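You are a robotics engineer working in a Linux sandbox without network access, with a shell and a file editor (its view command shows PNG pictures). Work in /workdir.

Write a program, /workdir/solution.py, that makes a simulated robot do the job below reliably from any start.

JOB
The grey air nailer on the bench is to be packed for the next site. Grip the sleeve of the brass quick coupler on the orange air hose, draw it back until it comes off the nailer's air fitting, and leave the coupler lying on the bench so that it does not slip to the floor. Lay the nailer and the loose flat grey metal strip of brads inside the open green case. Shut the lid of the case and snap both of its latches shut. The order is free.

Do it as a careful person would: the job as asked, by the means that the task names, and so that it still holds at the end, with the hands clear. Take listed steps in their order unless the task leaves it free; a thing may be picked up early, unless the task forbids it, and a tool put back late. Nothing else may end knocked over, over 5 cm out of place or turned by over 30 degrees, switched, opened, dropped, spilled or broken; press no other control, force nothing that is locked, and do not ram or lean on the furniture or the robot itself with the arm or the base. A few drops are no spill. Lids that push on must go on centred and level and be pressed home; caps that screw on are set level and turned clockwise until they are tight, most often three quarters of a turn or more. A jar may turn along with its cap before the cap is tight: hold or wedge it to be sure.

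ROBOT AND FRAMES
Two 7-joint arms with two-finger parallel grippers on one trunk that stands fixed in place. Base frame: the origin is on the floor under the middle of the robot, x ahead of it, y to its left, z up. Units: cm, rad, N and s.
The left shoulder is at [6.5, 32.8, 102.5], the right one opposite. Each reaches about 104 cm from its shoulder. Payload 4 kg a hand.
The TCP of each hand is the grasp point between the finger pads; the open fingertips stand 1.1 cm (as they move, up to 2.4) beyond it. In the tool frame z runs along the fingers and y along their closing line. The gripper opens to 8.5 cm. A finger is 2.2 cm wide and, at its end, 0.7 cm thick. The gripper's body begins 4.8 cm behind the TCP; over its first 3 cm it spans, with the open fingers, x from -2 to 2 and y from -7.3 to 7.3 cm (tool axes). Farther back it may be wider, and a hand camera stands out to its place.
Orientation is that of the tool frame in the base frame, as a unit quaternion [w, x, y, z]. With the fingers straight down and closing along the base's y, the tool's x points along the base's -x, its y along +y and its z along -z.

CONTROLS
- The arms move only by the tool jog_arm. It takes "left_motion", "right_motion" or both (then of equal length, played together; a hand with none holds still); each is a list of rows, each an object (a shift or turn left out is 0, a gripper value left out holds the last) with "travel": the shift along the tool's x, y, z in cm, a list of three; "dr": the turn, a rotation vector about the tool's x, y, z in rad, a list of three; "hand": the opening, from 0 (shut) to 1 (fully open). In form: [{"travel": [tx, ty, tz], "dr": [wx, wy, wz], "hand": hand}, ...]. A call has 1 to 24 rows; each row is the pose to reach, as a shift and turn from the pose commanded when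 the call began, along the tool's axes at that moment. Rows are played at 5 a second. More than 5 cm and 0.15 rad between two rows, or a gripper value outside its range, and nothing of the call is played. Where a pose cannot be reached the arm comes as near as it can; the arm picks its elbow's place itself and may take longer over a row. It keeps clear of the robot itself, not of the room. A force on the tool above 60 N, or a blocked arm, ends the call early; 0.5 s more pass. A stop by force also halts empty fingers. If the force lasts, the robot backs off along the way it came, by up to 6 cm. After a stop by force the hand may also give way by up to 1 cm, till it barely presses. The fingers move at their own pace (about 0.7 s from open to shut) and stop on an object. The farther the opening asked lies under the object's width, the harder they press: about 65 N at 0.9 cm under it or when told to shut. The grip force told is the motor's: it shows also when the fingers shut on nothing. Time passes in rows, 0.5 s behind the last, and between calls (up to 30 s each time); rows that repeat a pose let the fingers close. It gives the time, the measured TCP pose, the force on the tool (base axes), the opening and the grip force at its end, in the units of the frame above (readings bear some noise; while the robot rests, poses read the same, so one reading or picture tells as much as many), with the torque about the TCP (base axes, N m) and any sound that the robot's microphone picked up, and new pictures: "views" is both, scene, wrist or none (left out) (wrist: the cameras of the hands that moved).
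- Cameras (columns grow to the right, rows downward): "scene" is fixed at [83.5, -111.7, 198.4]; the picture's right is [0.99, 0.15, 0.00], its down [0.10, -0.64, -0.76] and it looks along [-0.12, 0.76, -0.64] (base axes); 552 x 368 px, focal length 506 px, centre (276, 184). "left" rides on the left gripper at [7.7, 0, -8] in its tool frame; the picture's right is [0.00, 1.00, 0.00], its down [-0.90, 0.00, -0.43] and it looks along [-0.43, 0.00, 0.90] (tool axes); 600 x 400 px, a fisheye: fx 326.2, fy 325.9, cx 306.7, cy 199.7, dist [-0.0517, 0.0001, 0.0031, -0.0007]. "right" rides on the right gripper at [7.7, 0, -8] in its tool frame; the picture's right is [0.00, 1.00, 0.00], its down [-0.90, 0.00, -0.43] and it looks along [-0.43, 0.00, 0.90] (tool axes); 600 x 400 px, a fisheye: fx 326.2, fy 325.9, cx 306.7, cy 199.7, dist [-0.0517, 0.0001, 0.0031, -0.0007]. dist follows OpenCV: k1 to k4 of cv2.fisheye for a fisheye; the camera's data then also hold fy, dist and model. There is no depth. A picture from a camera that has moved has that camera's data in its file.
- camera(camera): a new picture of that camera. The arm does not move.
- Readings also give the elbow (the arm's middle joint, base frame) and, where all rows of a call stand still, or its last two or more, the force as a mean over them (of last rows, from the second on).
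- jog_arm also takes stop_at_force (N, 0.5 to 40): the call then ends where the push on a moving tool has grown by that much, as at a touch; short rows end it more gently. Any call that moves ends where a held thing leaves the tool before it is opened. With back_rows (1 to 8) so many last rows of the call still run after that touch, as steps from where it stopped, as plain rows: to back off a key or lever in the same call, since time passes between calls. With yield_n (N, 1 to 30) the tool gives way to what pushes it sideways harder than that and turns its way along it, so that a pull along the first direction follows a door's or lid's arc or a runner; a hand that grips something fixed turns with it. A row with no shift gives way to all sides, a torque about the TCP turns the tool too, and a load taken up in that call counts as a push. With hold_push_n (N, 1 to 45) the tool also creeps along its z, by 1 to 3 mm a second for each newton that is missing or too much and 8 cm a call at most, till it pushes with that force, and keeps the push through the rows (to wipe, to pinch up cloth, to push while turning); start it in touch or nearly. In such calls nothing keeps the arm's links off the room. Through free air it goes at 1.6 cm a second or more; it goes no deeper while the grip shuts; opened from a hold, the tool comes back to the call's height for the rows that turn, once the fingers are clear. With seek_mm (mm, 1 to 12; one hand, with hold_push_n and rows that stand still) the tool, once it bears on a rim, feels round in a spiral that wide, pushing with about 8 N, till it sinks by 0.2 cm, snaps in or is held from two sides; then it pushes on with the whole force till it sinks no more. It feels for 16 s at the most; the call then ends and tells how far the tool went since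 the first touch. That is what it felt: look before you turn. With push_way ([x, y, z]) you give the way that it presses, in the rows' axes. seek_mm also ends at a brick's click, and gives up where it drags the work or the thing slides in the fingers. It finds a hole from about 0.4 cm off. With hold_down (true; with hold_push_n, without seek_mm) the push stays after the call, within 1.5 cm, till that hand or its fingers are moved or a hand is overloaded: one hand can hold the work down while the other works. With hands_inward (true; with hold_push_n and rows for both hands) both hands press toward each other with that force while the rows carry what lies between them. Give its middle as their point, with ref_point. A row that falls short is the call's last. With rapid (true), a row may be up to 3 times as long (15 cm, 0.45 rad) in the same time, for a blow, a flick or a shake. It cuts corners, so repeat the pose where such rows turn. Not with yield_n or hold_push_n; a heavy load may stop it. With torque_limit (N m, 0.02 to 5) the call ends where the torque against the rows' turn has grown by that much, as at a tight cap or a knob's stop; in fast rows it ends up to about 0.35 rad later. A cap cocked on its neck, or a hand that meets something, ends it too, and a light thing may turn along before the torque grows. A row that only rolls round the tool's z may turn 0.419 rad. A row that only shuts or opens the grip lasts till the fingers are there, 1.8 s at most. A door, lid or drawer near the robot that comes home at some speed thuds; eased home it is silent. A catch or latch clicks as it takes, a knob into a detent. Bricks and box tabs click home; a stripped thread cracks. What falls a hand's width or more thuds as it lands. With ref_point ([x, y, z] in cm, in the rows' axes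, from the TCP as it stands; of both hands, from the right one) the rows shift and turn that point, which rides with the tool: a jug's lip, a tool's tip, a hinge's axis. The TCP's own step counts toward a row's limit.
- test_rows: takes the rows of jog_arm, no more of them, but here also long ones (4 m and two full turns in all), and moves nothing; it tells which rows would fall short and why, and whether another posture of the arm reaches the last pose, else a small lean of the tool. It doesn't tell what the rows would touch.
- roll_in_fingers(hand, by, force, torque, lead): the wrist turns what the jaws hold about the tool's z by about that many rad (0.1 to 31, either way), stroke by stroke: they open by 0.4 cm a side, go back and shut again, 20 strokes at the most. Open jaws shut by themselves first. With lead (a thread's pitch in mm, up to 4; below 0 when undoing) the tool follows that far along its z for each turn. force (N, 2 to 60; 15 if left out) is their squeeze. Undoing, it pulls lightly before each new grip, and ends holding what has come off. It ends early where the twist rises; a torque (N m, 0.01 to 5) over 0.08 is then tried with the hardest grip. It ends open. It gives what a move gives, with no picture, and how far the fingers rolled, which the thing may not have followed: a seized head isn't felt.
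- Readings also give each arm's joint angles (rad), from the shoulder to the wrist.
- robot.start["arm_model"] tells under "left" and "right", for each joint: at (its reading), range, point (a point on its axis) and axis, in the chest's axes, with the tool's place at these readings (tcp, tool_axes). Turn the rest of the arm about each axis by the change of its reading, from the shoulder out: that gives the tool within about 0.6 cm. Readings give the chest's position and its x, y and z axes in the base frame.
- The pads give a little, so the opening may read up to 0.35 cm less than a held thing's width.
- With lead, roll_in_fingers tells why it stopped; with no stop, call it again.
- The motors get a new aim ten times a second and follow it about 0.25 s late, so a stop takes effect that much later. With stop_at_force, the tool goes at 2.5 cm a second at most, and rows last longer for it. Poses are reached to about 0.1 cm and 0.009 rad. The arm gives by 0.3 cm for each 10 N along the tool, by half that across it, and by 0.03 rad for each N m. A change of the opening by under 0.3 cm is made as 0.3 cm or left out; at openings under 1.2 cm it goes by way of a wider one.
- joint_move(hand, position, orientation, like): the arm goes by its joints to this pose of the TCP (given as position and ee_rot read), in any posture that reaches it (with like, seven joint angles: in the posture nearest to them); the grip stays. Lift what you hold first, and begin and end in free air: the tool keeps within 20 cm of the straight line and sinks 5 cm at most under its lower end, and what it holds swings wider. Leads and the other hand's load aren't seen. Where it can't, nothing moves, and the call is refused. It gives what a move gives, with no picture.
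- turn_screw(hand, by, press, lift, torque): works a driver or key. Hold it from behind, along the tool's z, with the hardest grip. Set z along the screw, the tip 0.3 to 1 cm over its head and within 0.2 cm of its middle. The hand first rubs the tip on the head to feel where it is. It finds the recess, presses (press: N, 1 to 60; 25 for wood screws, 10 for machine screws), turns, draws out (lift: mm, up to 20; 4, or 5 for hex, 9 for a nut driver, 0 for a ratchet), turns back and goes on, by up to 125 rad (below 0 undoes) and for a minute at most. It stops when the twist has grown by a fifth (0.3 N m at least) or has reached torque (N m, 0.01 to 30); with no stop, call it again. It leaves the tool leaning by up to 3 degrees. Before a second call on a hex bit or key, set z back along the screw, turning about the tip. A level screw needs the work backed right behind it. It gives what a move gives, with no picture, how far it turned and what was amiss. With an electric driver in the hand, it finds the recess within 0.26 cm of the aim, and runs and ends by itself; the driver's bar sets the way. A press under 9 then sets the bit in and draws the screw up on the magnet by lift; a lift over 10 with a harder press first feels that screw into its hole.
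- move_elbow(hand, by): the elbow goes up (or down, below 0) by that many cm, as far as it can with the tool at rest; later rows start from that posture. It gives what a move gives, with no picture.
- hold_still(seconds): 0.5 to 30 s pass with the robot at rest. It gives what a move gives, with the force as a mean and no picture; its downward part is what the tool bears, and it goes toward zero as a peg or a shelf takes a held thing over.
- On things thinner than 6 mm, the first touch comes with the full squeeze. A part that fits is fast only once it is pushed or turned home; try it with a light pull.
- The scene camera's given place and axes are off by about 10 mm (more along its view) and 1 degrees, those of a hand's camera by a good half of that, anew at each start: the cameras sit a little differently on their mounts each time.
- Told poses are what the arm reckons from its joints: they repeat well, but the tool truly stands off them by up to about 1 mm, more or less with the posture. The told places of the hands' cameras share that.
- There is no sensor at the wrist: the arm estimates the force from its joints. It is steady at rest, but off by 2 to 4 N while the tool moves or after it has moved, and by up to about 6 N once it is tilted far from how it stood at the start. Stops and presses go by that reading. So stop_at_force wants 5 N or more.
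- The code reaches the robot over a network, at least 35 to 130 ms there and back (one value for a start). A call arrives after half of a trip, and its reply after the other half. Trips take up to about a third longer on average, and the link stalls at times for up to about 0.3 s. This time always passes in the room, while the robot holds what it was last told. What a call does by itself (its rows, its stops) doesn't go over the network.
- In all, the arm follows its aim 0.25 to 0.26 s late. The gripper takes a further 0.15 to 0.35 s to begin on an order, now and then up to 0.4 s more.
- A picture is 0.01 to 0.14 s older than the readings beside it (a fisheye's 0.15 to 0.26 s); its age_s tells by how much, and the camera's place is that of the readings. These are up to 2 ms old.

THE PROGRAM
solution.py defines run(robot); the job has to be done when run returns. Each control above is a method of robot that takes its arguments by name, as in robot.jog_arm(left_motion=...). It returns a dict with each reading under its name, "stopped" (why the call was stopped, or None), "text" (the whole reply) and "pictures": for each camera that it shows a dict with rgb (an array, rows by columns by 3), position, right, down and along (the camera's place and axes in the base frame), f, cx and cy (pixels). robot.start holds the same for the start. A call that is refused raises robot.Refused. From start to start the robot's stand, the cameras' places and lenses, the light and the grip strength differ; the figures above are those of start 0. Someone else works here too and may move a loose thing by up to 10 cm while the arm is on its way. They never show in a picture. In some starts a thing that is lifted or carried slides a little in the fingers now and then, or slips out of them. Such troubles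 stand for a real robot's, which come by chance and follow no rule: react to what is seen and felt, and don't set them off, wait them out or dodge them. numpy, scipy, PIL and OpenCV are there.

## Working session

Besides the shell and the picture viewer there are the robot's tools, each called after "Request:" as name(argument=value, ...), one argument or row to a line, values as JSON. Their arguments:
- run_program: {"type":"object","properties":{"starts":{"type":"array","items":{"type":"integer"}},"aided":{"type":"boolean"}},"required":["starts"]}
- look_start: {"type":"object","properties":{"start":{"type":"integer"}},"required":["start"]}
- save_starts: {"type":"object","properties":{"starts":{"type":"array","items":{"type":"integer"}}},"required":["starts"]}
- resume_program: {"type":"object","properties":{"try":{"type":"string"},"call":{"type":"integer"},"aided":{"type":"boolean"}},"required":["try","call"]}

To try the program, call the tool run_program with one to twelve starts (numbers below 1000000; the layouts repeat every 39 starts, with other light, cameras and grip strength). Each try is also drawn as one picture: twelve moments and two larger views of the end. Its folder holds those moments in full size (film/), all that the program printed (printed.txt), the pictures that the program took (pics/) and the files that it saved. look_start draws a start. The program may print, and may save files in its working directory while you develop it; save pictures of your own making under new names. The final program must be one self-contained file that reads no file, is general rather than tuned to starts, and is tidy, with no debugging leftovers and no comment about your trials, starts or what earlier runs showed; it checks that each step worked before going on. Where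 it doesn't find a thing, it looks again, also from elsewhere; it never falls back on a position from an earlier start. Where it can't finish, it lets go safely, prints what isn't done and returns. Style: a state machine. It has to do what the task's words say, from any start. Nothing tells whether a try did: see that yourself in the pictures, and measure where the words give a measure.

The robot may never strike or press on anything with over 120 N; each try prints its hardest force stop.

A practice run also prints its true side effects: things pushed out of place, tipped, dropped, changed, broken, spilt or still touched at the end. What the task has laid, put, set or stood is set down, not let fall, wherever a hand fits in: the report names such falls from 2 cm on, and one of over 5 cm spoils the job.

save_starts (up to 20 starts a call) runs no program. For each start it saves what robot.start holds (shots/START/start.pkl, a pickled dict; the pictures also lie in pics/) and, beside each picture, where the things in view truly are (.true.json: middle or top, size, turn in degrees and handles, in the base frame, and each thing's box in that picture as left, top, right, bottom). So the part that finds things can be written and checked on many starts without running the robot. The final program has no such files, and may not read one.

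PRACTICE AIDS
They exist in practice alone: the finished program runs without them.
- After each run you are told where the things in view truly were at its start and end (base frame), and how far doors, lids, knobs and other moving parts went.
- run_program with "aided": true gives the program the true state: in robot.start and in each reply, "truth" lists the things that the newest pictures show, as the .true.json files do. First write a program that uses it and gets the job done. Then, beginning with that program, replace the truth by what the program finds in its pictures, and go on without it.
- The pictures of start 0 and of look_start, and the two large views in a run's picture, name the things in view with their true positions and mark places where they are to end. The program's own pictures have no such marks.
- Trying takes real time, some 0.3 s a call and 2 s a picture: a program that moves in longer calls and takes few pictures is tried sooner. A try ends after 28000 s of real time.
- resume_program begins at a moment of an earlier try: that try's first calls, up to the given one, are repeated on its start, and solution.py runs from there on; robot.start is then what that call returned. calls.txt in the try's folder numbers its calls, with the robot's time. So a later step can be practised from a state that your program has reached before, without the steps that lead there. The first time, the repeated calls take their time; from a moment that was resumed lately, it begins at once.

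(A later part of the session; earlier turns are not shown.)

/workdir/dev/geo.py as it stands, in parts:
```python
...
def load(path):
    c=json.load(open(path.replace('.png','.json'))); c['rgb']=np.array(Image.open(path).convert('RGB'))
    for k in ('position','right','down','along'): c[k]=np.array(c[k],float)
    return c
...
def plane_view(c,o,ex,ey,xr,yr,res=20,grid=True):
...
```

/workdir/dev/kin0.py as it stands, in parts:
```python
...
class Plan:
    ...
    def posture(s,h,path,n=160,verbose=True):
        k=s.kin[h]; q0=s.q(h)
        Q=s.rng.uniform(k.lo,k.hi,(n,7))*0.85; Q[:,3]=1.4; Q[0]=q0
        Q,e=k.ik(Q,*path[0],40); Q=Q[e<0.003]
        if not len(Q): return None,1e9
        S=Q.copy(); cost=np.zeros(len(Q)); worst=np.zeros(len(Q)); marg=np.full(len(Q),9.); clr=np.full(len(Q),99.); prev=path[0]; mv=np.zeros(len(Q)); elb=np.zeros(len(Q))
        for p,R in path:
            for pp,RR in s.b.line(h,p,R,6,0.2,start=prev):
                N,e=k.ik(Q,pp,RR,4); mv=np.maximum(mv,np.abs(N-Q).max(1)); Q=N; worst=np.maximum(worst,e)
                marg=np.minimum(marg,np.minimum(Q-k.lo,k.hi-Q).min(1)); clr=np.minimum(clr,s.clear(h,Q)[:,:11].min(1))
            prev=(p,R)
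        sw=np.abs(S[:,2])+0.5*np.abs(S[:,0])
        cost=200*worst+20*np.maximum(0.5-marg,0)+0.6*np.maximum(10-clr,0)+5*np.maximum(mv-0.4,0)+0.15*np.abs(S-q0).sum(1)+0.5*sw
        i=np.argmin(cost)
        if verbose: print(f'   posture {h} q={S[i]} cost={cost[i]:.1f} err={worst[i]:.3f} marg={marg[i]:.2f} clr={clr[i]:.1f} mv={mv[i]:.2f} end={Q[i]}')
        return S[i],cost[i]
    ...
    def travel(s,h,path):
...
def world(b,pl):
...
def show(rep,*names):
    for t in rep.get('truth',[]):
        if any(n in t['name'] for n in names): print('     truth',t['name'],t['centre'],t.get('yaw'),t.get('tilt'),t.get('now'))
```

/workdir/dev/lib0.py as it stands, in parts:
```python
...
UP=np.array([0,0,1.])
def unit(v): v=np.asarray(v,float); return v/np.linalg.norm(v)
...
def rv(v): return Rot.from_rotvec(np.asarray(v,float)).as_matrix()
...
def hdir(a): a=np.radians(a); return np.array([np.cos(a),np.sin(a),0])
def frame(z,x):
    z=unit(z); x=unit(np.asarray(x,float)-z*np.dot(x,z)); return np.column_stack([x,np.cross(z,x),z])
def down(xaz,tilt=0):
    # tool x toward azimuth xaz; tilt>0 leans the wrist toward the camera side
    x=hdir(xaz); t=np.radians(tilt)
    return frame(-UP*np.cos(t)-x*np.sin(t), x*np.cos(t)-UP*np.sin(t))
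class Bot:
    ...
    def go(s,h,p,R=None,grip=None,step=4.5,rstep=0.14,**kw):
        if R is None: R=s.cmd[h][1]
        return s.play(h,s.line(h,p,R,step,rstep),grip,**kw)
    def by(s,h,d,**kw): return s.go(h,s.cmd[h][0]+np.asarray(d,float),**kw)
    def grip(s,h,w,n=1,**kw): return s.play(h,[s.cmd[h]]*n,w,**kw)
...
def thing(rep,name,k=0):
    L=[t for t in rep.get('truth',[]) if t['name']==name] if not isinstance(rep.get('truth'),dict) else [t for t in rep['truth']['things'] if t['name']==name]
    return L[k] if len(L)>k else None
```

```bash
cd /workdir; cat > dev/e4.py <<'E'
def run(robot):
    b=Bot(robot); pl=Plan(b); piv,C,ca,no,N,ua=world(b,pl); u=N[:,0]; v=N[:,1]; h='right'
    st=thing(robot.start,'brad strip'); sp=np.array(st['centre']); sp[2]=90
    Rs=down(st['yaw'])
    pl.travel(h,[(sp+10*UP,Rs),(sp+2.3*UP,Rs)])
    for press,w in [(0.1,3.1),(0.1,2.95),(0.1,2.8),(0.4,3.1),(0.4,2.95),(0.4,2.8),(0.8,3.0),(0.8,2.8),(-0.1,3.0)]:
        print('=====',press,w)
        b.go(h,sp+3.3*UP,Rs,grip=4.0)
        b.go(h,sp+1.0*UP,Rs,stop_at_force=5)
        b.by(h,-press*UP)
        r=b.grip(h,w)
        r=b.by(h,(press+1.5)*UP,step=0.5,views='wrist'); show(r,'strip')
        r=b.by(h,-1.3*UP)
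        r=b.grip(h,4.0,views='wrist')
        st=thing(r,'brad strip'); sp=np.array(st['centre']); sp[2]=90; Rs=down(st['yaw'])
E
cat dev/lib0.py dev/kin0.py dev/e4.py > solution.py
```

```text
(no output)
```

Request:
run_program(
  starts=[1],
  aided=true,
)

```text
start 1: the program ran to its end; ended at 85 s after 64 calls; force stops 0; side effects: none; picture: runs/007_start1/film.png
truly, at the start (base frame, cm): air hose coupler middle [44.5, -8.5, 93.0], turned -180.0 degrees; brad nailer middle [40.5, -20.9, 93.0], turned -180.0 degrees; sanding case middle [39.5, -59.8, 94.2], turned -72.0 degrees; brad strip middle [29.0, -7.0, 90.1], turned 90.0 degrees; sanding case lid middle [57.4, -54.0, 111.7], turned to 100.0 degrees (shut 0.0, open 100.0); sanding case latch middle [22.9, -53.9, 95.7], turned to 70.0 degrees (shut 0.0, open 70.0); sanding case latch middle [29.5, -74.4, 95.7], turned to 70.0 degrees (shut 0.0, open 70.0); nailer safety nose middle [31.0, -28.0, 93.0], slid to -0.0 (shut 0.0, open 0.7); nailer trigger middle [41.2, -23.3, 93.0], slid to -0.0 (shut 0.0, open 0.7); nailer magazine cover middle [34.2, -19.4, 93.8], slid to 0.0 (shut 0.0, open 12.5); driver bit middle [69.4, -32.3, 121.5], turned -24.0 degrees; carpenter pencil middle [74.4, -43.4, 121.6], turned -88.0 degrees; carpenter pencil middle [68.5, -61.7, 121.6], turned -84.0 degrees
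truly, at the end (base frame, cm): air hose coupler middle [44.5, -8.5, 93.0], turned -180.0 degrees; brad nailer middle [40.5, -20.9, 93.0], turned -180.0 degrees; sanding case middle [39.5, -59.8, 94.2], turned -72.0 degrees; brad strip middle [29.4, -6.8, 90.1], turned 90.0 degrees; sanding case lid middle [57.4, -54.0, 111.7], turned to 100.0 degrees (shut 0.0, open 100.0); sanding case latch middle [22.9, -53.9, 95.7], turned to 70.0 degrees (shut 0.0, open 70.0); sanding case latch middle [29.5, -74.4, 95.7], turned to 70.0 degrees (shut 0.0, open 70.0); nailer magazine cover middle [34.2, -19.4, 93.8], slid to 0.0 (shut 0.0, open 12.5); nailer trigger middle [41.2, -23.3, 93.0], slid to -0.0 (shut 0.0, open 0.7); nailer safety nose middle [31.0, -28.0, 93.0], slid to -0.0 (shut 0.0, open 0.7)
truly, parts that move: sanding case lid turns from 0 (shut) to 100 (open) degrees: 100 at the start, 100 to 100 on the way, 100 at the end; sanding case latch turns from 0 (shut) to 70 (open) degrees: 70 at the start, 70 to 70 on the way, 70 at the end; sanding case latch turns from 0 (shut) to 70 (open) degrees: 70 at the start, 70 to 70 on the way, 70 at the end; nailer safety nose slides from 0 (shut) to 7 (open) mm: -0 at the start, -0 to -0 on the way, -0 at the end; nailer trigger slides from 0 (shut) to 7 (open) mm: -0 at the start, -0 to -0 on the way, -0 at the end; nailer magazine cover slides from 0 (shut) to 125 (open) mm: 0 at the start, 0 to 0 on the way, 0 at the end
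, -0.112, 1.977, 0.033, 0.922, 0.695] stop=None
[52]  t=72.0 right p=[29.34, -6.93, 92.26] F=[-0.5, 0.0, -0.7] T=[0.07, 0.04, -0.04] w=3.97 g=0.0 q=[0.745, 0.264, -0.113, 1.997, 0.038, 0.885, 0.689] stop=stopped in row 1 (right hand): the force on the tool changed by as much as was asked; the 
[53]  t=72.8 right p=[29.39, -6.93, 92.23] F=[-2.5, -3.3, 16.5] T=[-0.09, 0.14, -0.01] w=4.03 g=3.5 q=[0.742, 0.264, -0.113, 1.997, 0.037, 0.883, 0.693] stop=None
[54]  t=74.6 right p=[29.34, -6.77, 92.52] F=[-4.0, -2.0, 23.9] T=[-0.25, 0.2, -0.21] w=2.73 g=6.0 q=[0.744, 0.257, -0.115, 1.995, 0.037, 0.887, 0.693] stop=None
[55]  t=75.8 right p=[29.36, -6.95, 93.42] F=[0.1, 0.0, -1.2] T=[0.08, 0.05, -0.19] w=2.64 g=0.1 q=[0.737, 0.246, -0.119, 1.976, 0.033, 0.925, 0.7] stop=stopped in row 5 (right hand): the held thing left the tool; the commanded pose is now the
     truth brad strip [29.4, -6.8, 90.1] 90.0 0 None
[56]  t=76.6 right p=[29.43, -6.9, 92.56] F=[0.2, 0.7, 8.7] T=[-0.25, -0.01, -0.07] w=2.64 g=0.2 q=[0.737, 0.258, -0.119, 1.991, 0.037, 0.894, 0.695] stop=None
[57]  t=78.2 right p=[29.44, -6.88, 92.58] F=[0.4, 0.6, 0.0] T=[-0.02, 0.06, -0.2] w=4.03 g=0.0 q=[0.737, 0.26, -0.119, 1.986, 0.037, 0.899, 0.695] stop=None
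===== -0.1 3.0
[58]  t=78.9 right p=[29.4, -6.79, 93.29] F=[0.2, 0.0, -1.4] T=[0.11, 0.02, -0.34] w=4.03 g=0.1 q=[0.738, 0.251, -0.12, 1.972, 0.035, 0.923, 0.695] stop=None
[59]  t=80.2 right p=[29.43, -6.82, 92.23] F=[0.5, 0.9, -0.4] T=[-0.18, 0.05, -0.11] w=4.03 g=0.2 q=[0.737, 0.267, -0.122, 1.991, 0.04, 0.888, 0.691] stop=stopped in row 1 (right hand): the force on the tool changed by as much as was asked; the 
[60]  t=81.0 right p=[29.44, -6.84, 92.36] F=[1.4, 1.2, -1.8] T=[-0.18, 0.25, -0.1] w=4.03 g=0.1 q=[0.737, 0.265, -0.122, 1.99, 0.038, 0.892, 0.691] stop=None
[61]  t=82.3 right p=[29.41, -6.81, 92.49] F=[0.2, 0.1, 1.6] T=[-0.03, 0.16, -0.1] w=3.04 g=0.0 q=[0.737, 0.264, -0.122, 1.988, 0.038, 0.895, 0.691] stop=None
[62]  t=83.5 right p=[29.39, -6.84, 93.8] F=[-0.3, 0.3, -2.8] T=[-0.1, 0.0, -0.25] w=3.04 g=0.1 q=[0.733, 0.241, -0.126, 1.965, 0.035, 0.937, 0.695] stop=None
     truth brad strip [29.4, -6.8, 90.1] 90.0 0 None
[63]  t=84.2 right p=[29.41, -6.8, 92.52] F=[0.8, -0.4, 0.8] T=[0.07, 0.16, -0.03] w=3.04 g=0.2 q=[0.733, 0.264, -0.126, 1.986, 0.038, 0.897, 0.691] stop=None
[64]  t=85.4 right p=[29.4, -6.82, 92.41] F=[0.4, -1.2, -1.2] T=[0.19, 0.1, -0.07] w=4.03 g=0.1 q=[0.733, 0.265, -0.126, 1.99, 0.04, 0.894, 0.691] stop=None
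```

```bash
cd /workdir; cat > dev/pr.sh <<'E'
#!/bin/bash
d=${1:-$(ls -d runs/* | tail -1)}
sed -E 's/ q=\[[^]]*\]//; s/stop=None//' $d/printed.txt | cut -c1-${2:-200}
E
chmod +x dev/pr.sh; dev/pr.sh | sed -E 's/ T=\[[^]]*\]//' | cut -c1-110
```

```text
   posture right cost=1.6 err=0.000 marg=0.52 clr=15.1 mv=0.13 end=[ 0.8   0.25 -0.05  2.01  0.02  0.88  0.71]
   route [array([ 0.8 ,  0.15, -0.05,  1.85,  0.01,  1.14,  0.72])]
[1] jmove t=10.3 right p=[29.04, -7.0, 99.96] F=[-0.1, -0.7, -1.3] w=8.53 g=0.1 
      wanted [ 0.8   0.15 -0.05  1.85  0.01  1.14  0.72]
===== 0.1 3.1
[2]  t=11.8 right p=[29.0, -7.01, 93.34] F=[0.1, 0.1, -1.0] w=4.03 g=0.0 
[3]  t=13.2 right p=[29.0, -6.99, 92.24] F=[0.0, -0.5, 0.6] w=4.03 g=0.0 stop=stopped in row 1 (right hand): t
[4]  t=13.9 right p=[29.0, -6.99, 92.24] F=[-0.3, -0.5, 2.3] w=4.03 g=0.1 
[5]  t=15.1 right p=[28.99, -6.96, 92.36] F=[-0.3, 0.1, 4.0] w=3.07 g=1.7 
[6]  t=16.4 right p=[28.97, -6.99, 93.74] F=[-0.8, -0.7, -0.4] w=3.04 g=0.1 
     truth brad strip [29.0, -7.0, 90.1] 90.0 0 None
[7]  t=17.1 right p=[28.97, -7.01, 92.51] F=[-0.2, -0.9, 3.2] w=3.04 g=0.0 
[8]  t=18.3 right p=[28.98, -7.0, 92.39] F=[0.1, -0.7, 0.2] w=4.03 g=0.1 
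===== 0.1 2.95
[9]  t=19.0 right p=[29.21, -7.0, 93.36] F=[0.2, 1.2, 0.3] w=4.03 g=0.1 
[10]  t=20.4 right p=[29.2, -7.04, 92.23] F=[0.6, 0.4, 0.3] w=4.03 g=0.3 stop=stopped in row 1 (right hand): t
[11]  t=21.1 right p=[29.2, -7.03, 92.23] F=[0.5, 0.4, 1.8] w=4.03 g=0.1 
[12]  t=22.3 right p=[29.2, -6.97, 92.54] F=[-1.3, -0.4, 7.2] w=2.76 g=0.8 
[13]  t=24.1 right p=[29.21, -6.99, 93.75] F=[0.2, 1.7, -1.8] w=3.07 g=0.0 
     truth brad strip [29.2, -7.0, 90.1] 90.0 0 None
[14]  t=25.6 right p=[29.18, -6.97, 92.57] F=[-0.2, 0.7, 4.2] w=2.76 g=1.5 
[15]  t=27.1 right p=[29.16, -6.99, 92.58] F=[0.3, 0.9, -0.7] w=4.0 g=0.0 
===== 0.1 2.8
[16]  t=27.9 right p=[29.23, -6.96, 93.36] F=[1.2, 0.8, -1.0] w=4.03 g=0.1 
[17]  t=29.2 right p=[29.23, -7.01, 92.24] F=[-0.6, 1.0, 0.1] w=4.0 g=0.1 stop=stopped in row 1 (right hand): 
[18]  t=30.0 right p=[29.23, -7.01, 92.24] F=[-0.9, 0.9, 1.4] w=4.0 g=0.0 
[19]  t=35.5 right p=[29.31, -6.93, 92.54] F=[-0.2, 0.3, 6.5] w=2.85 g=0.4 
[20]  t=36.9 right p=[29.2, -6.99, 93.78] F=[-0.5, 0.1, -1.0] w=2.79 g=0.0 
     truth brad strip [29.2, -7.0, 90.1] 90.0 0 None
[21]  t=37.6 right p=[29.21, -6.98, 92.59] F=[-1.5, -0.1, 4.6] w=2.79 g=0.0 
[22]  t=39.2 right p=[29.19, -6.99, 92.6] F=[-0.9, 0.4, -0.2] w=4.0 g=0.0 
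===== 0.4 3.1
[23]  t=39.9 right p=[29.24, -6.93, 93.32] F=[0.4, 0.1, -0.8] w=4.03 g=0.1 
[24]  t=41.3 right p=[29.25, -7.04, 92.27] F=[-0.6, 0.9, -1.2] w=4.03 g=0.1 stop=stopped in row 1 (right hand)
[25]  t=42.0 right p=[29.27, -7.03, 92.26] F=[-3.1, -1.8, 7.7] w=4.03 g=1.8 
[26]  t=43.6 right p=[29.28, -6.98, 92.34] F=[-2.6, -0.8, 10.5] w=3.13 g=3.0 
[27]  t=44.7 right p=[29.26, -6.95, 93.55] F=[-0.5, -0.3, -1.4] w=3.04 g=0.1 stop=stopped in row 4 (right hand
     truth brad strip [29.3, -6.9, 90.1] 90.0 0 None
[28]  t=45.5 right p=[29.31, -6.92, 92.45] F=[-0.6, -0.9, 4.6] w=3.04 g=0.2 
[29]  t=46.9 right p=[29.3, -6.93, 92.46] F=[-0.3, 0.1, -0.7] w=4.03 g=0.0 
===== 0.4 2.95
[30]  t=47.6 right p=[29.26, -6.95, 93.31] F=[0.5, 0.8, -1.0] w=4.03 g=0.0 
[31]  t=49.0 right p=[29.26, -6.97, 92.25] F=[-1.1, 0.4, 1.7] w=4.03 g=0.0 stop=stopped in row 1 (right hand):
[32]  t=49.7 right p=[29.31, -6.96, 92.23] F=[-2.3, -2.2, 10.1] w=4.09 g=1.5 
[33]  t=50.9 right p=[29.36, -6.88, 92.49] F=[-2.9, -2.1, 14.9] w=2.91 g=2.9 
[34]  t=52.0 right p=[29.3, -6.91, 93.57] F=[0.6, 0.6, -0.2] w=2.85 g=0.1 stop=stopped in row 4 (right hand): 
     truth brad strip [29.4, -6.9, 90.1] 90.0 0 None
[35]  t=52.7 right p=[29.33, -6.89, 92.53] F=[1.0, 0.3, 6.3] w=2.85 g=0.0 
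[36]  t=54.1 right p=[29.31, -6.92, 92.55] F=[0.4, 1.1, 0.2] w=4.03 g=0.1 
===== 0.4 2.8
[37]  t=54.9 right p=[29.4, -6.93, 93.33] F=[0.8, 0.6, -1.9] w=4.03 g=0.0 
[38]  t=56.2 right p=[29.37, -6.9, 92.24] F=[0.6, -0.8, -0.4] w=4.03 g=0.0 stop=stopped in row 1 (right hand):
[39]  t=56.9 right p=[29.39, -6.89, 92.24] F=[-0.4, -2.2, 8.1] w=4.09 g=1.2 
[40]  t=58.5 right p=[29.41, -6.8, 92.51] F=[-1.1, -2.1, 14.8] w=2.79 g=4.0 
[41]  t=59.6 right p=[29.37, -6.94, 93.58] F=[0.0, -0.1, -1.5] w=2.73 g=0.1 stop=stopped in row 4 (right hand)
     truth brad strip [29.4, -7.0, 90.1] 90.0 0 None
[42]  t=60.4 right p=[29.39, -6.93, 92.57] F=[0.8, -1.5, 4.9] w=2.73 g=0.0 
[43]  t=61.9 right p=[29.38, -6.94, 92.58] F=[1.0, -0.5, -2.4] w=4.03 g=0.1 
===== 0.8 3.0
[44]  t=62.7 right p=[29.46, -7.03, 93.25] F=[0.3, 0.3, -1.6] w=4.03 g=0.1 
[45]  t=64.0 right p=[29.43, -7.05, 92.24] F=[-0.2, 1.2, -1.1] w=4.03 g=0.8 stop=stopped in row 1 (right hand)
[46]  t=64.8 right p=[29.45, -7.05, 92.23] F=[-1.3, -3.5, 16.3] w=4.09 g=2.6 
[47]  t=66.3 right p=[29.26, -6.95, 92.38] F=[-5.3, -1.6, 18.5] w=2.94 g=5.4 
[48]  t=67.6 right p=[29.43, -6.98, 93.49] F=[-0.2, 0.0, -1.1] w=2.88 g=0.2 stop=stopped in row 5 (right hand)
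     truth brad strip [29.4, -6.9, 90.1] 90.0 0 None
[49]  t=68.3 right p=[29.45, -6.99, 92.55] F=[-1.1, -1.9, 7.0] w=2.88 g=0.7 
[50]  t=69.9 right p=[29.44, -7.0, 92.57] F=[-1.0, -1.0, -0.8] w=3.97 g=0.0 
===== 0.8 2.8
[51]  t=70.7 right p=[29.35, -6.89, 93.32] F=[1.2, 0.8, -0.6] w=3.97 g=0.0 
[52]  t=72.0 right p=[29.34, -6.93, 92.26] F=[-0.5, 0.0, -0.7] w=3.97 g=0.0 stop=stopped in row 1 (right hand)
[53]  t=72.8 right p=[29.39, -6.93, 92.23] F=[-2.5, -3.3, 16.5] w=4.03 g=3.5 
[54]  t=74.6 right p=[29.34, -6.77, 92.52] F=[-4.0, -2.0, 23.9] w=2.73 g=6.0 
[55]  t=75.8 right p=[29.36, -6.95, 93.42] F=[0.1, 0.0, -1.2] w=2.64 g=0.1 stop=stopped in row 5 (right hand):
     truth brad strip [29.4, -6.8, 90.1] 90.0 0 None
[56]  t=76.6 right p=[29.43, -6.9, 92.56] F=[0.2, 0.7, 8.7] w=2.64 g=0.2 
[57]  t=78.2 right p=[29.44, -6.88, 92.58] F=[0.4, 0.6, 0.0] w=4.03 g=0.0 
===== -0.1 3.0
[58]  t=78.9 right p=[29.4, -6.79, 93.29] F=[0.2, 0.0, -1.4] w=4.03 g=0.1 
[59]  t=80.2 right p=[29.43, -6.82, 92.23] F=[0.5, 0.9, -0.4] w=4.03 g=0.2 stop=stopped in row 1 (right hand):
[60]  t=81.0 right p=[29.44, -6.84, 92.36] F=[1.4, 1.2, -1.8] w=4.03 g=0.1 
[61]  t=82.3 right p=[29.41, -6.81, 92.49] F=[0.2, 0.1, 1.6] w=3.04 g=0.0 
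[62]  t=83.5 right p=[29.39, -6.84, 93.8] F=[-0.3, 0.3, -2.8] w=3.04 g=0.1 
     truth brad strip [29.4, -6.8, 90.1] 90.0 0 None
[63]  t=84.2 right p=[29.41, -6.8, 92.52] F=[0.8, -0.4, 0.8] w=3.04 g=0.2 
[64]  t=85.4 right p=[29.4, -6.82, 92.41] F=[0.4, -1.2, -1.2] w=4.03 g=0.1 
```

```bash
cd /workdir; python3 - <<'E'
import sys; sys.path.insert(0,'/workdir/dev')
from geo import *
ims=[]
def pv(p,z=90):
    c=load(p); im=plane_view(c,[0,0,z],[0,-1,0],[1,0,0],(-60,60),(-20,80),5,grid=False)
    for x in range(-20,81,10):
        for y in range(-60,61,10):
            cv2.circle(im,(int((y+60)*5),int((80-x)*5)),2,(255,0,0) if x==0 or y==0 else (0,255,255),-1)
    return im
a=[pv('shots/3/pics/000_scene.png'),pv('shots/4/pics/000_scene.png'),pv('shots/5/pics/000_scene.png')]
b=[pv('shots/0/pics/000_left.png'),pv('runs/005_start1/pics/003_right.png'),pv('shots/2/pics/000_left.png')]
Image.fromarray(np.vstack([np.hstack(a),np.hstack(b)])).save('view/a.png')
E
```

```text
(no output)
```

View /workdir/view/a.png

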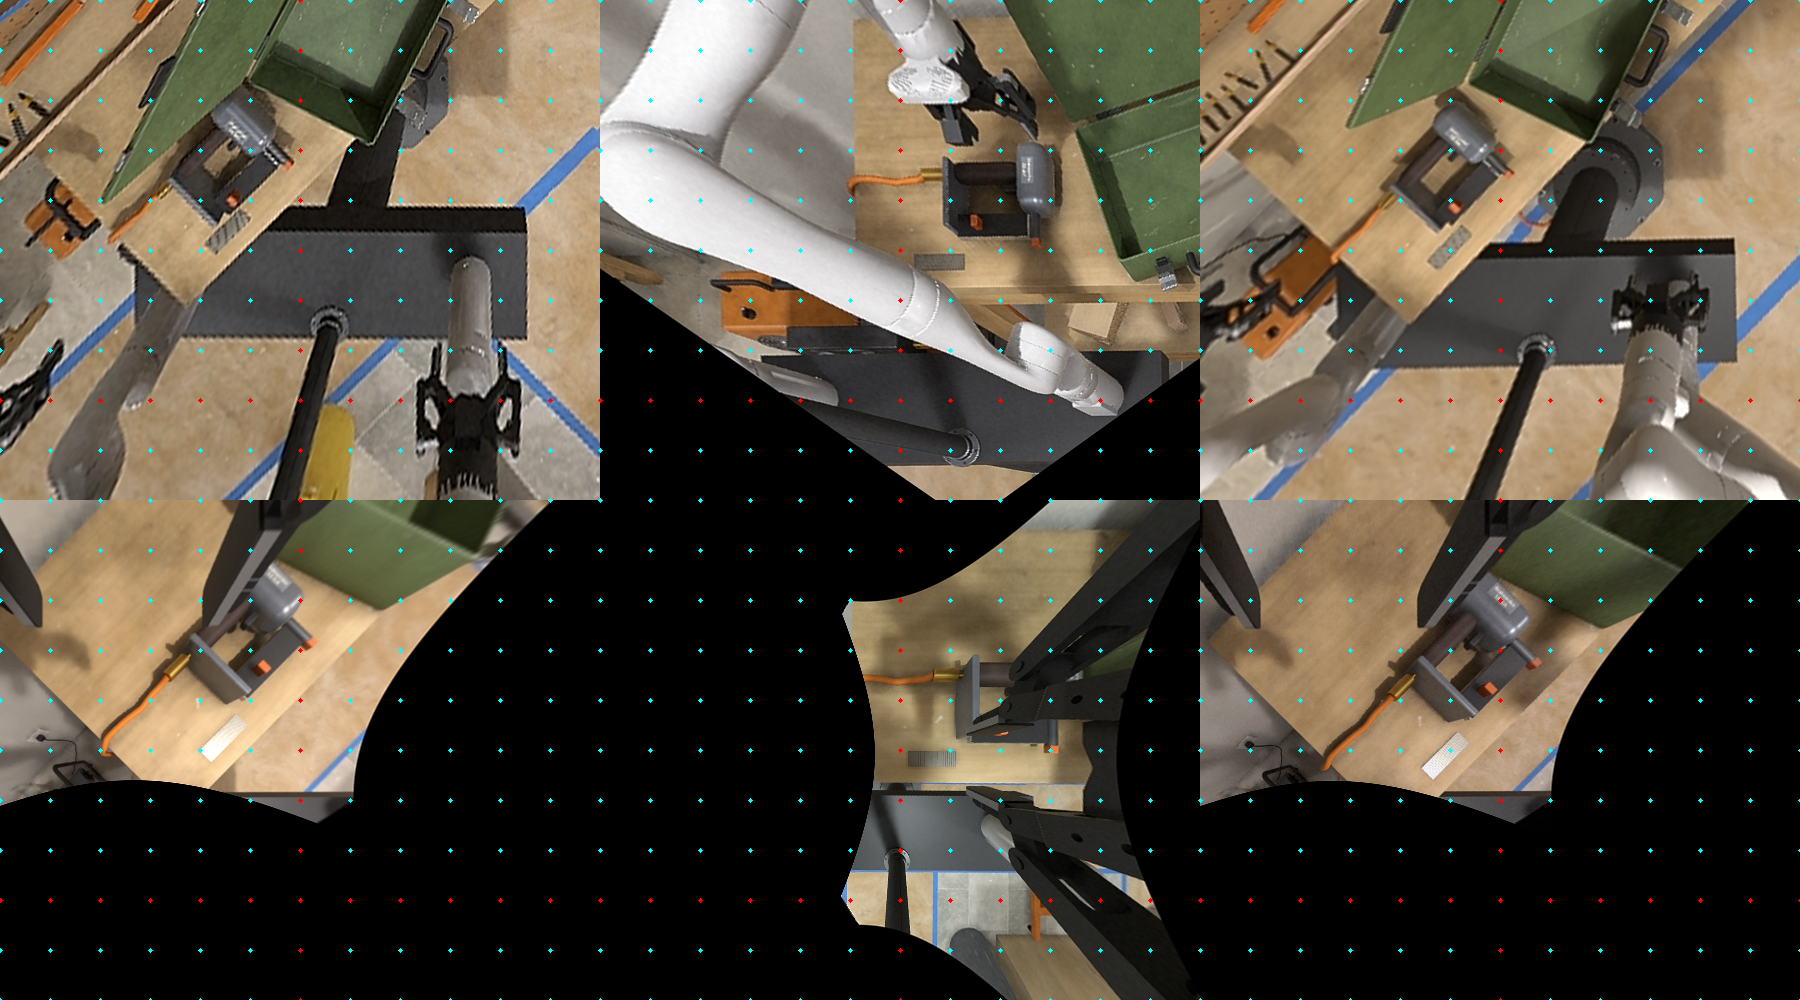

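```bash
cd /workdir; sed -i 's/Q,e=k.ik(Q,\*path\[0\],40); Q=Q\[e<0.003\]/Q[1:,5]=1.2; Q[1:,0]*=0.5; Q[1:,2]*=0.5; Q[1:,4]*=0.5; Q,e=k.ik(Q,*path[0],40); Q=Q[(e<0.003)\&(Q[:,5]>0)]/' dev/kin0.py
cat > dev/e5.py <<'E'
def run(robot):
    b=Bot(robot); pl=Plan(b); piv,C,ca,no,N,ua=world(b,pl); u=N[:,0]; v=N[:,1]; h='right'
    st=thing(robot.start,'brad strip'); sp=np.array(st['centre']); sp[2]=90
    R0=down(0); R1=down(90); mid=sp+[0,4,0]
    pl.travel(h,[(sp+10*UP,R0),(sp+2.3*UP,R0),(mid+2.3*UP,R1)])
    b.go(h,sp+3.3*UP,R0,grip=6.0,views='wrist')
    b.go(h,sp+1.0*UP,R0,stop_at_force=5)
    b.by(h,-0.25*UP)
    z=b.cmd[h][0][2]
    r=b.go(h,[29,-3,z],R0,step=1,views='wrist'); show(r,'strip')
    r=b.go(h,[30,-1,z],down(45),step=1,rstep=0.07,views='wrist'); show(r,'strip')
    r=b.go(h,[30,-1,z],down(90),step=1,rstep=0.07,views='wrist'); show(r,'strip')
    b.by(h,3*UP)
    r=b.go(h,[20,-1,95],down(90),grip=0,views='wrist')
    st=thing(r,'brad strip'); sp=np.array(st['centre']); sp[2]=90
    b.go(h,[20,-1,91.4],stop_at_force=6)
    r=b.go(h,[25,-1,91.4],stop_at_force=6)
    edge=r['right_position'][0]+0.7; print('edge',edge)
    b.by(h,[-1,0,0]); b.by(h,4*UP)
    b.go(h,sp+[1.5,0,3.6],down(90),grip=3)
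    b.by(h,-2*UP,stop_at_force=5); b.by(h,-0.25*UP); z=b.cmd[h][0][2]
    r=b.go(h,[edge+1.8+1.5,sp[1],z],step=1,views='wrist'); show(r,'strip')
    r=b.by(h,4*UP,views='wrist'); show(r,'strip')
    st=thing(r,'brad strip'); sp=np.array(st['centre']); sp[2]=90
    r=b.go(h,sp+[-3.4,0,5],down(0),grip=5,views='wrist')
    b.go(h,sp+[-3.4,0,1.5],stop_at_force=6)
    r=b.grip(h,2.9,views='wrist'); show(r,'strip')
    r=b.by(h,1.5*UP,views='wrist'); show(r,'strip')
    r=b.by(h,[7,0,0]); show(r,'strip')
    r=b.by(h,10*UP,views='wrist'); show(r,'strip')
    Rd=down(ca+90); drop=piv+C@[-10,-19,2.8]
    r=b.go(h,drop+10*UP,Rd,views='wrist'); show(r,'strip')
    b.go(h,drop+1.5*UP,Rd)
    r=b.go(h,drop-1*UP,Rd,stop_at_force=5,views='wrist'); show(r,'strip')
    b.grip(h,4.2)
    r=b.by(h,14*UP,views='both'); show(r,'strip')
    hinge=piv+8.6*UP
    def lid(a,phi,dl,r=27.9,off=0.85,deep=1.0):
        L=C@rv([-np.radians(a),0,0]); M=C@rv([-np.radians(a+dl),0,0]); f=np.radians(phi)
        z=M@[np.sin(f),np.cos(f),0]; x=M@[np.cos(f),-np.sin(f),0]; R=frame(z,x)
        return hinge+L@[0,-r,off]-deep*z,R
    P=lambda a:lid(a,40*a/100+10,30-0.45*a)
    p,R=P(100)
    pl.travel(h,[(p-6*R[:,2],R),(p,R),P(70),P(40),P(0)])
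    b.grip(h,3.0,views='both')
    r=b.go(h,p,R,stop_at_force=8,views='both'); show(r,'case')
    for a in (92,84,76,68,60,66,50,40,30,20,10,5,0):
        r=b.go(h,*P(a),step=2,views='wrist'); show(r,'case lid')
    r=b.by(h,-0.7*UP,views='both'); show(r,'case')
    r=b.by(h,-6*C[:,1],views='both'); show(r,'case')
E
cat dev/lib0.py dev/kin0.py dev/e5.py > solution.py
```

```text
(no output)
```

Request:
run_program(
  starts=[1],
  aided=true,
)

```text
start 1: the program ran to its end; ended at 79 s after 48 calls; force stops 0; side effects: sanding case was pushed out of place; sanding case lid is still touched; picture: runs/008_start1/film.png
truly, at the start (base frame, cm): air hose coupler middle [44.5, -8.5, 93.0], turned -180.0 degrees; brad nailer middle [40.5, -20.9, 93.0], turned -180.0 degrees; sanding case middle [39.5, -59.8, 94.2], turned -72.0 degrees; brad strip middle [29.0, -7.0, 90.1], turned 90.0 degrees; sanding case lid middle [57.4, -54.0, 111.7], turned to 100.0 degrees (shut 0.0, open 100.0); sanding case latch middle [22.9, -53.9, 95.7], turned to 70.0 degrees (shut 0.0, open 70.0); sanding case latch middle [29.5, -74.4, 95.7], turned to 70.0 degrees (shut 0.0, open 70.0); nailer safety nose middle [31.0, -28.0, 93.0], slid to -0.0 (shut 0.0, open 0.7); nailer trigger middle [41.2, -23.3, 93.0], slid to -0.0 (shut 0.0, open 0.7); nailer magazine cover middle [34.2, -19.4, 93.8], slid to 0.0 (shut 0.0, open 12.5); driver bit middle [69.4, -32.3, 121.5], turned -24.0 degrees; carpenter pencil middle [74.4, -43.4, 121.6], turned -88.0 degrees; carpenter pencil middle [68.5, -61.7, 121.6], turned -84.0 degrees
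truly, at the end (base frame, cm): air hose coupler middle [44.5, -8.5, 93.0], turned -180.0 degrees; brad nailer middle [40.5, -20.9, 93.0], turned -180.0 degrees; sanding case middle [34.2, -61.5, 94.2], turned -72.0 degrees; brad strip middle [31.4, -51.9, 90.5], turned -162.0 degrees; sanding case lid middle [36.6, -60.7, 99.2], turned to -0.0 degrees (shut 0.0, open 100.0); sanding case latch middle [17.6, -55.6, 95.7], turned to 70.0 degrees (shut 0.0, open 70.0); sanding case latch middle [24.3, -76.1, 95.7], turned to 70.0 degrees (shut 0.0, open 70.0); banded shelf rail middle [33.0, -102.0, 92.5], turned -88.0 degrees; nailer safety nose middle [31.0, -28.0, 93.0], slid to -0.0 (shut 0.0, open 0.7)
truly, parts that move: sanding case lid turns from 0 (shut) to 100 (open) degrees: 100 at the start, -0 to 100 on the way, -0 at the end; sanding case latch turns from 0 (shut) to 70 (open) degrees: 70 at the start, 70 to 70 on the way, 70 at the end; sanding case latch turns from 0 (shut) to 70 (open) degrees: 70 at the start, 70 to 70 on the way, 70 at the end; nailer safety nose slides from 0 (shut) to 7 (open) mm: -0 at the start, -0 to -0 on the way, -0 at the end; nailer trigger slides from 0 (shut) to 7 (open) mm: -0 at the start, -0 to -0 on the way, -0 at the end; nailer magazine cover slides from 0 (shut) to 125 (open) mm: 0 at the start, 0 to 0 on the way, 0 at the end; sanding case latch turns from 0 (shut) to 70 (open) degrees: 70 at the start, 70 to 70 on the way, 70 at the end; sanding case latch turns from 0 (shut) to 70 (open) degrees: 70 at the start, 70 to 70 on the way, 70 at the end
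0.4 q=[-0.166, -0.155, 0.211, 1.593, 0.332, 1.018, -1.087] stop=None
     truth sanding case lid [49.4, -56.6, 110.9] None None 63.5
[40]  t=70.2 right p=[37.61, -59.93, 121.31] F=[-0.6, -0.1, 0.0] T=[0.31, 0.2, -0.22] w=3.01 g=1.0 q=[-0.129, -0.316, 0.508, 1.806, 0.049, 0.869, -0.757] stop=None
     truth sanding case lid [46.5, -57.5, 108.9] None None 47.7
[41]  t=71.4 right p=[34.13, -61.16, 117.92] F=[-1.1, -0.1, -0.6] T=[0.17, -0.01, -0.04] w=3.01 g=0.9 q=[-0.023, -0.41, 0.756, 1.929, -0.082, 0.805, -0.545] stop=None
     truth sanding case lid [44.9, -58.1, 107.3] None None 37.7
[42]  t=72.5 right p=[31.35, -62.08, 113.96] F=[-0.7, -0.2, -0.8] T=[0.11, 0.12, 0.05] w=3.01 g=0.4 q=[0.124, -0.525, 1.011, 2.039, -0.143, 0.742, -0.367] stop=None
     truth sanding case lid [43.7, -58.5, 105.4] None None 27.8
[43]  t=73.7 right p=[29.2, -62.84, 109.63] F=[0.2, -0.6, -0.8] T=[0.23, 0.28, 0.12] w=3.01 g=0.4 q=[0.276, -0.668, 1.248, 2.11, -0.134, 0.703, -0.237] stop=None
     truth sanding case lid [42.7, -58.8, 103.3] None None 17.9
[44]  t=74.8 right p=[27.82, -63.35, 104.83] F=[-0.9, 0.3, -0.8] T=[0.18, 0.09, 0.05] w=3.01 g=0.3 q=[0.4, -0.848, 1.447, 2.155, -0.079, 0.668, -0.133] stop=None
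     truth sanding case lid [42.1, -59.0, 101.0] None None 7.8
[45]  t=75.8 right p=[27.4, -63.53, 102.48] F=[-0.6, -0.9, -0.5] T=[0.15, 0.21, 0.19] w=3.01 g=0.5 q=[0.443, -0.934, 1.529, 2.169, -0.049, 0.653, -0.089] stop=None
     truth sanding case lid [42.0, -59.0, 99.8] None None 2.9
[46]  t=77.5 right p=[27.2, -63.65, 100.0] F=[0.4, 0.4, 0.3] T=[0.02, 0.25, 0.05] w=3.01 g=0.0 q=[0.49, -1.03, 1.611, 2.169, -0.014, 0.649, -0.044] stop=None
     >> ['heard: thud']
     truth sanding case lid [41.9, -59.0, 99.2] None None -0.0
[47]  t=78.2 right p=[27.22, -63.63, 99.55] F=[-0.9, -0.8, 7.8] T=[0.06, -0.03, 0.0] w=3.04 g=3.8 q=[0.492, -1.044, 1.623, 2.176, -0.007, 0.637, -0.035] stop=None
     truth sanding case [39.5, -59.8, 94.2] -72.0 0 None
     truth sanding case lid [41.9, -59.0, 99.2] None None -0.0
     truth sanding case latch [29.6, -74.4, 95.7] None None 70.0
[48]  t=79.2 right p=[21.68, -65.35, 99.54] F=[4.0, 1.4, 6.8] T=[0.27, -0.06, -0.1] w=3.07 g=5.0 q=[0.391, -1.087, 1.635, 2.08, 0.028, 0.824, 0.012] stop=None
     truth sanding case [34.2, -61.5, 94.2] -72.0 0 None
     truth sanding case lid [36.6, -60.7, 99.2] None None -0.0
     truth sanding case latch [17.6, -55.6, 95.7] None None 70.0
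     truth sanding case latch [24.3, -76.1, 95.7] None None 70.0
```

```bash
cd /workdir; dev/pr.sh | sed -E 's/ T=\[[^]]*\]//; s/stopped in //; s/truth sanding case//; s/ right p=/ /' | cut -c1-120 | head -75
```

```text
   posture right cost=1.3 err=0.000 marg=0.52 clr=14.9 mv=0.17 end=[ 0.62  0.34 -0.38  1.91  0.16  0.92  0.5 ]
   route [array([ 0.8 ,  0.15, -0.05,  1.85,  0.01,  1.14, -0.85])]
[1] jmove t=7.6 [28.97, -6.96, 99.96] F=[0.4, 0.0, -0.5] w=8.53 g=0.0 
      wanted [ 0.8   0.15 -0.05  1.85  0.01  1.14 -0.85]
[2]  t=9.2 [28.97, -7.06, 93.3] F=[-1.0, 0.6, -0.5] w=6.04 g=0.1 
[3]  t=10.7 [28.98, -6.99, 92.1] F=[-0.2, 0.4, 0.5] w=6.04 g=0.1 stop=row 1 (right hand): the force on the tool changed 
[4]  t=11.4 [28.98, -6.99, 92.09] F=[-0.6, 0.0, 3.8] w=6.04 g=0.4 
[5]  t=12.7 [29.07, -3.03, 92.08] F=[0.3, -2.2, 6.1] w=6.08 g=1.9 
     truth brad strip [29.1, -3.1, 90.1] 90.0 0 None
[6]  t=15.7 [30.01, -1.0, 92.06] F=[0.0, -1.4, 6.2] w=6.04 g=1.7 
     truth brad strip [30.1, -1.2, 90.1] 133.0 0 None
[7]  t=18.6 [30.06, -1.02, 92.07] F=[-0.9, -1.3, 5.3] w=6.04 g=0.8 
     truth brad strip [30.2, -1.2, 90.1] 172.0 0 None
[8]  t=19.4 [29.99, -0.97, 94.83] F=[0.4, 0.4, 0.4] w=6.04 g=0.2 
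[9]  t=21.0 [19.99, -1.06, 94.96] F=[-0.3, 0.7, -0.5] w=0.0 g=37.7 
[10]  t=23.0 [20.0, -1.06, 91.36] F=[0.4, -0.9, -0.8] w=0.0 g=38.6 
[11]  t=25.1 [22.76, -1.04, 91.4] F=[-0.6, -0.7, -0.2] w=0.0 g=38.3 stop=row 2 (right hand): the force on the tool chang
edge 23.46
[12]  t=25.9 [21.84, -1.01, 91.37] F=[-0.5, 0.4, -0.8] w=0.0 g=38.5 
[13]  t=26.8 [21.75, -1.03, 95.42] F=[-0.6, 0.7, -0.7] w=0.0 g=38.0 
[14]  t=27.9 [31.75, -1.19, 93.49] F=[0.2, 0.6, -0.9] w=3.01 g=0.1 
[15]  t=29.2 [31.73, -1.12, 92.59] F=[-0.8, 0.6, -0.5] w=3.01 g=0.4 stop=row 1 (right hand): the force on the tool chang
[16]  t=30.0 [31.73, -1.12, 92.58] F=[-1.1, 0.1, 2.4] w=3.01 g=0.2 
[17]  t=31.5 [26.85, -1.18, 92.57] F=[1.1, 1.5, 3.3] w=3.01 g=0.3 
     truth brad strip [25.4, -1.2, 90.1] 172.0 0 None
[18]  t=32.3 [26.79, -1.22, 96.39] F=[1.6, -0.3, -0.6] w=3.01 g=0.1 
     truth brad strip [25.3, -1.3, 90.1] 172.0 0 None
[19]  t=35.2 [21.88, -1.29, 95.03] F=[0.8, 0.2, -1.3] w=4.99 g=0.0 
[20]  t=37.2 [21.89, -1.27, 91.5] F=[-0.8, 0.1, -1.2] w=4.99 g=0.1 
[21]  t=38.9 [21.88, -1.28, 91.51] F=[-0.8, 0.1, -1.1] w=3.16 g=16.5 
     truth brad strip [25.5, -1.3, 90.1] 180.0 0 None
[22]  t=39.6 [21.85, -1.32, 93.04] F=[0.2, 0.0, -1.6] w=3.16 g=16.2 
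     truth brad strip [25.4, -1.3, 91.6] 180.0 0 None
[23]  t=40.7 [28.96, -1.37, 92.97] F=[-0.3, 0.8, -2.2] w=3.16 g=16.1 
     truth brad strip [32.5, -1.4, 91.6] 180.0 0 None
[24]  t=42.0 [28.94, -1.37, 103.06] F=[1.4, 0.9, 0.0] w=3.16 g=16.5 
     truth brad strip [32.5, -1.4, 101.7] 180.0 0 None
[25]  t=45.1 [33.26, -51.34, 102.76] F=[0.7, 1.9, -2.7] w=3.16 g=16.1 
     truth brad strip [36.7, -50.3, 101.4] -162.0 0 None
[26]  t=46.1 [33.26, -51.28, 94.25] F=[-0.8, 0.5, -0.8] w=3.16 g=16.7 
[27]  t=47.6 [33.28, -51.32, 92.74] F=[0.0, 0.5, 0.5] w=3.16 g=16.5 stop=row 1 (right hand): the force on the tool chang
     truth brad strip [36.7, -50.2, 91.4] -162.0 0 None
[28]  t=48.8 [33.28, -51.32, 92.74] F=[0.5, 0.3, -0.6] w=4.19 g=0.0 
[29]  t=50.1 [33.25, -51.28, 106.72] F=[-0.1, 0.6, -2.2] w=4.19 g=0.1 
     truth brad strip [36.7, -50.2, 90.5] -162.0 0 None
   posture right cost=8.2 err=0.000 marg=0.35 clr=2.7 mv=0.30 end=[ 0.49 -0.91  1.73  2.17 -0.25  0.67  0.21]
   route [array([ 0.07, -0.1 ,  0.52,  1.01,  0.47,  1.77, -0.5 ]), array([ 0.16,  0.32,  0.  ,  1.  ,  0.84,  1.56, -1.
[30] jmove t=55.1 [29.46, -61.19, 137.47] F=[-0.8, 0.8, -1.7] w=4.19 g=0.1 
      wanted [ 0.07 -0.1   0.52  1.01  0.47  1.77 -0.5 ]
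[31] jmove t=58.3 [58.0, -48.11, 130.39] F=[-1.7, 0.1, -0.3] w=4.19 g=0.2 
      wanted [ 0.16  0.32  0.    1.    0.84  1.56 -1.34]
[32]  t=59.5 [57.97, -48.14, 130.4] F=[-1.1, 0.0, -0.8] w=3.01 g=0.1 
[33]  t=62.4 [59.7, -52.45, 126.56] F=[-0.9, 0.4, 1.5] w=3.01 g=0.2 
      [39.5, -59.8, 94.2] -72.0 0 None
      lid [57.4, -54.0, 111.7] None None 100.0
      latch [22.9, -53.9, 95.7] None None 70.0
      latch [29.5, -74.4, 95.7] None None 70.0
[34]  t=63.4 [56.02, -53.67, 127.19] F=[-0.5, 0.7, -0.1] w=3.01 g=0.1 
      lid [56.1, -54.4, 112.0] None None 94.3
[35]  t=64.3 [52.19, -54.9, 127.18] F=[-0.1, 1.8, 0.6] w=3.01 g=0.1 
      lid [54.3, -55.0, 112.1] None None 86.2
[36]  t=65.2 [48.53, -56.19, 126.58] F=[0.2, 0.4, 0.1] w=3.01 g=0.1 
      lid [52.5, -55.6, 111.9] None None 77.8
[37]  t=66.2 [44.92, -57.4, 125.55] F=[-1.3, 0.1, 0.3] w=3.01 g=0.4 
      lid [50.1, -56.4, 111.2] None None 66.6
[38]  t=67.2 [41.49, -58.54, 123.93] F=[-0.4, 0.0, -0.3] w=3.01 g=0.4 
      lid [48.2, -57.0, 110.3] None None 57.6
[39]  t=68.1 [43.99, -57.7, 125.25] F=[-2.6, 1.1, 1.8] w=3.01 g=0.4 
      lid [49.4, -56.6, 110.9] None None 63.5
[40]  t=70.2 [37.61, -59.93, 121.31] F=[-0.6, -0.1, 0.0] w=3.01 g=1.0 
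      lid [46.5, -57.5, 108.9] None None 47.7
[41]  t=71.4 [34.13, -61.16, 117.92] F=[-1.1, -0.1, -0.6] w=3.01 g=0.9 
      lid [44.9, -58.1, 107.3] None None 37.7
[42]  t=72.5 [31.35, -62.08, 113.96] F=[-0.7, -0.2, -0.8] w=3.01 g=0.4 
      lid [43.7, -58.5, 105.4] None None 27.8
```

```bash
cd /workdir; cat > dev/e6.py <<'E'
def run(robot):
    b=Bot(robot); pl=Plan(b); h='right'
    ca=-72; C=np.column_stack([hdir(ca),hdir(ca+90),UP]); piv=np.array([54.6,-54.9,90]); ex,ey=C[:,0],C[:,1]
    pl.boxes=[(piv+C@[0,-15.5,5],C,np.array([18,16.5,5])),(np.array([40.5,-21,93]),np.eye(3),np.array([10,10,3.]))]
    r=b.by(h,-6*ey+0.0*UP,views='wrist'); show(r,'case')
    b.by(h,12*UP,views='wrist')
    def edge(x,y,z,tilt=55):
        t=np.radians(tilt); zz=C@[0,np.sin(t),-np.cos(t)]; R=frame(zz,UP)
        return piv+C@[x,y,z]-2.4*zz-1.1*R[:,0],R
    def arc(x,el,r=5.3): return edge(x,-27-r*np.cos(np.radians(el)),5.5+r*np.sin(np.radians(el)))
    X=-10.8
    pl.travel(h,[edge(X,-37,14),edge(X,-37,4),arc(X,-10),arc(X,90),edge(-X,-37,4)])
    b.grip(h,0,views='wrist')
    b.go(h,*edge(X,-37,4),views='wrist')
    hp=piv+C@[-11,-10,9.8]; d=unit([hp[0]-6.5,hp[1]-32.8,0]); zz=d*np.sin(np.radians(50))-UP*np.cos(np.radians(50)); Rl=frame(zz,UP)
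    tcp=hp-2.4*zz+1.1*Rl[:,0]
    pl.travel('left',[(tcp+8*UP,Rl),(tcp,Rl)])
    b.grip('left',0,views='both')
    b.go('left',tcp-1*UP,stop_at_force=8)
    b.by('left',-0.7*UP)
    for el in (-10,10,30,50,40,60,65,70,73,76,79,82,85,88,91,94):
        r=b.go(h,*arc(X,el),views='wrist'); show(r,'latch'); print('      el',el,'F',C.T@r['right_force'],'L',C.T@r['left_force'],'p',C.T@(r['right_position']-b.cmd[h][0]))
    r=b.by(h,-6*ey,views='both'); show(r,'case')
    X=10.8
    b.go(h,*edge(X,-37,10)); b.go(h,*edge(X,-37,4))
    for el in (-10,10,30,50,60,65,70,73,76,79,82,85,88,91,94):
        r=b.go(h,*arc(X,el),views='wrist'); show(r,'latch'); print('      el',el,'F',C.T@r['right_force'],'L',C.T@r['left_force'],'p',C.T@(r['right_position']-b.cmd[h][0]))
    r=b.by(h,-6*ey,views='both'); show(r,'case')
E
cat dev/lib0.py dev/kin0.py dev/e6.py > solution.py
```

```text
(no output)
```

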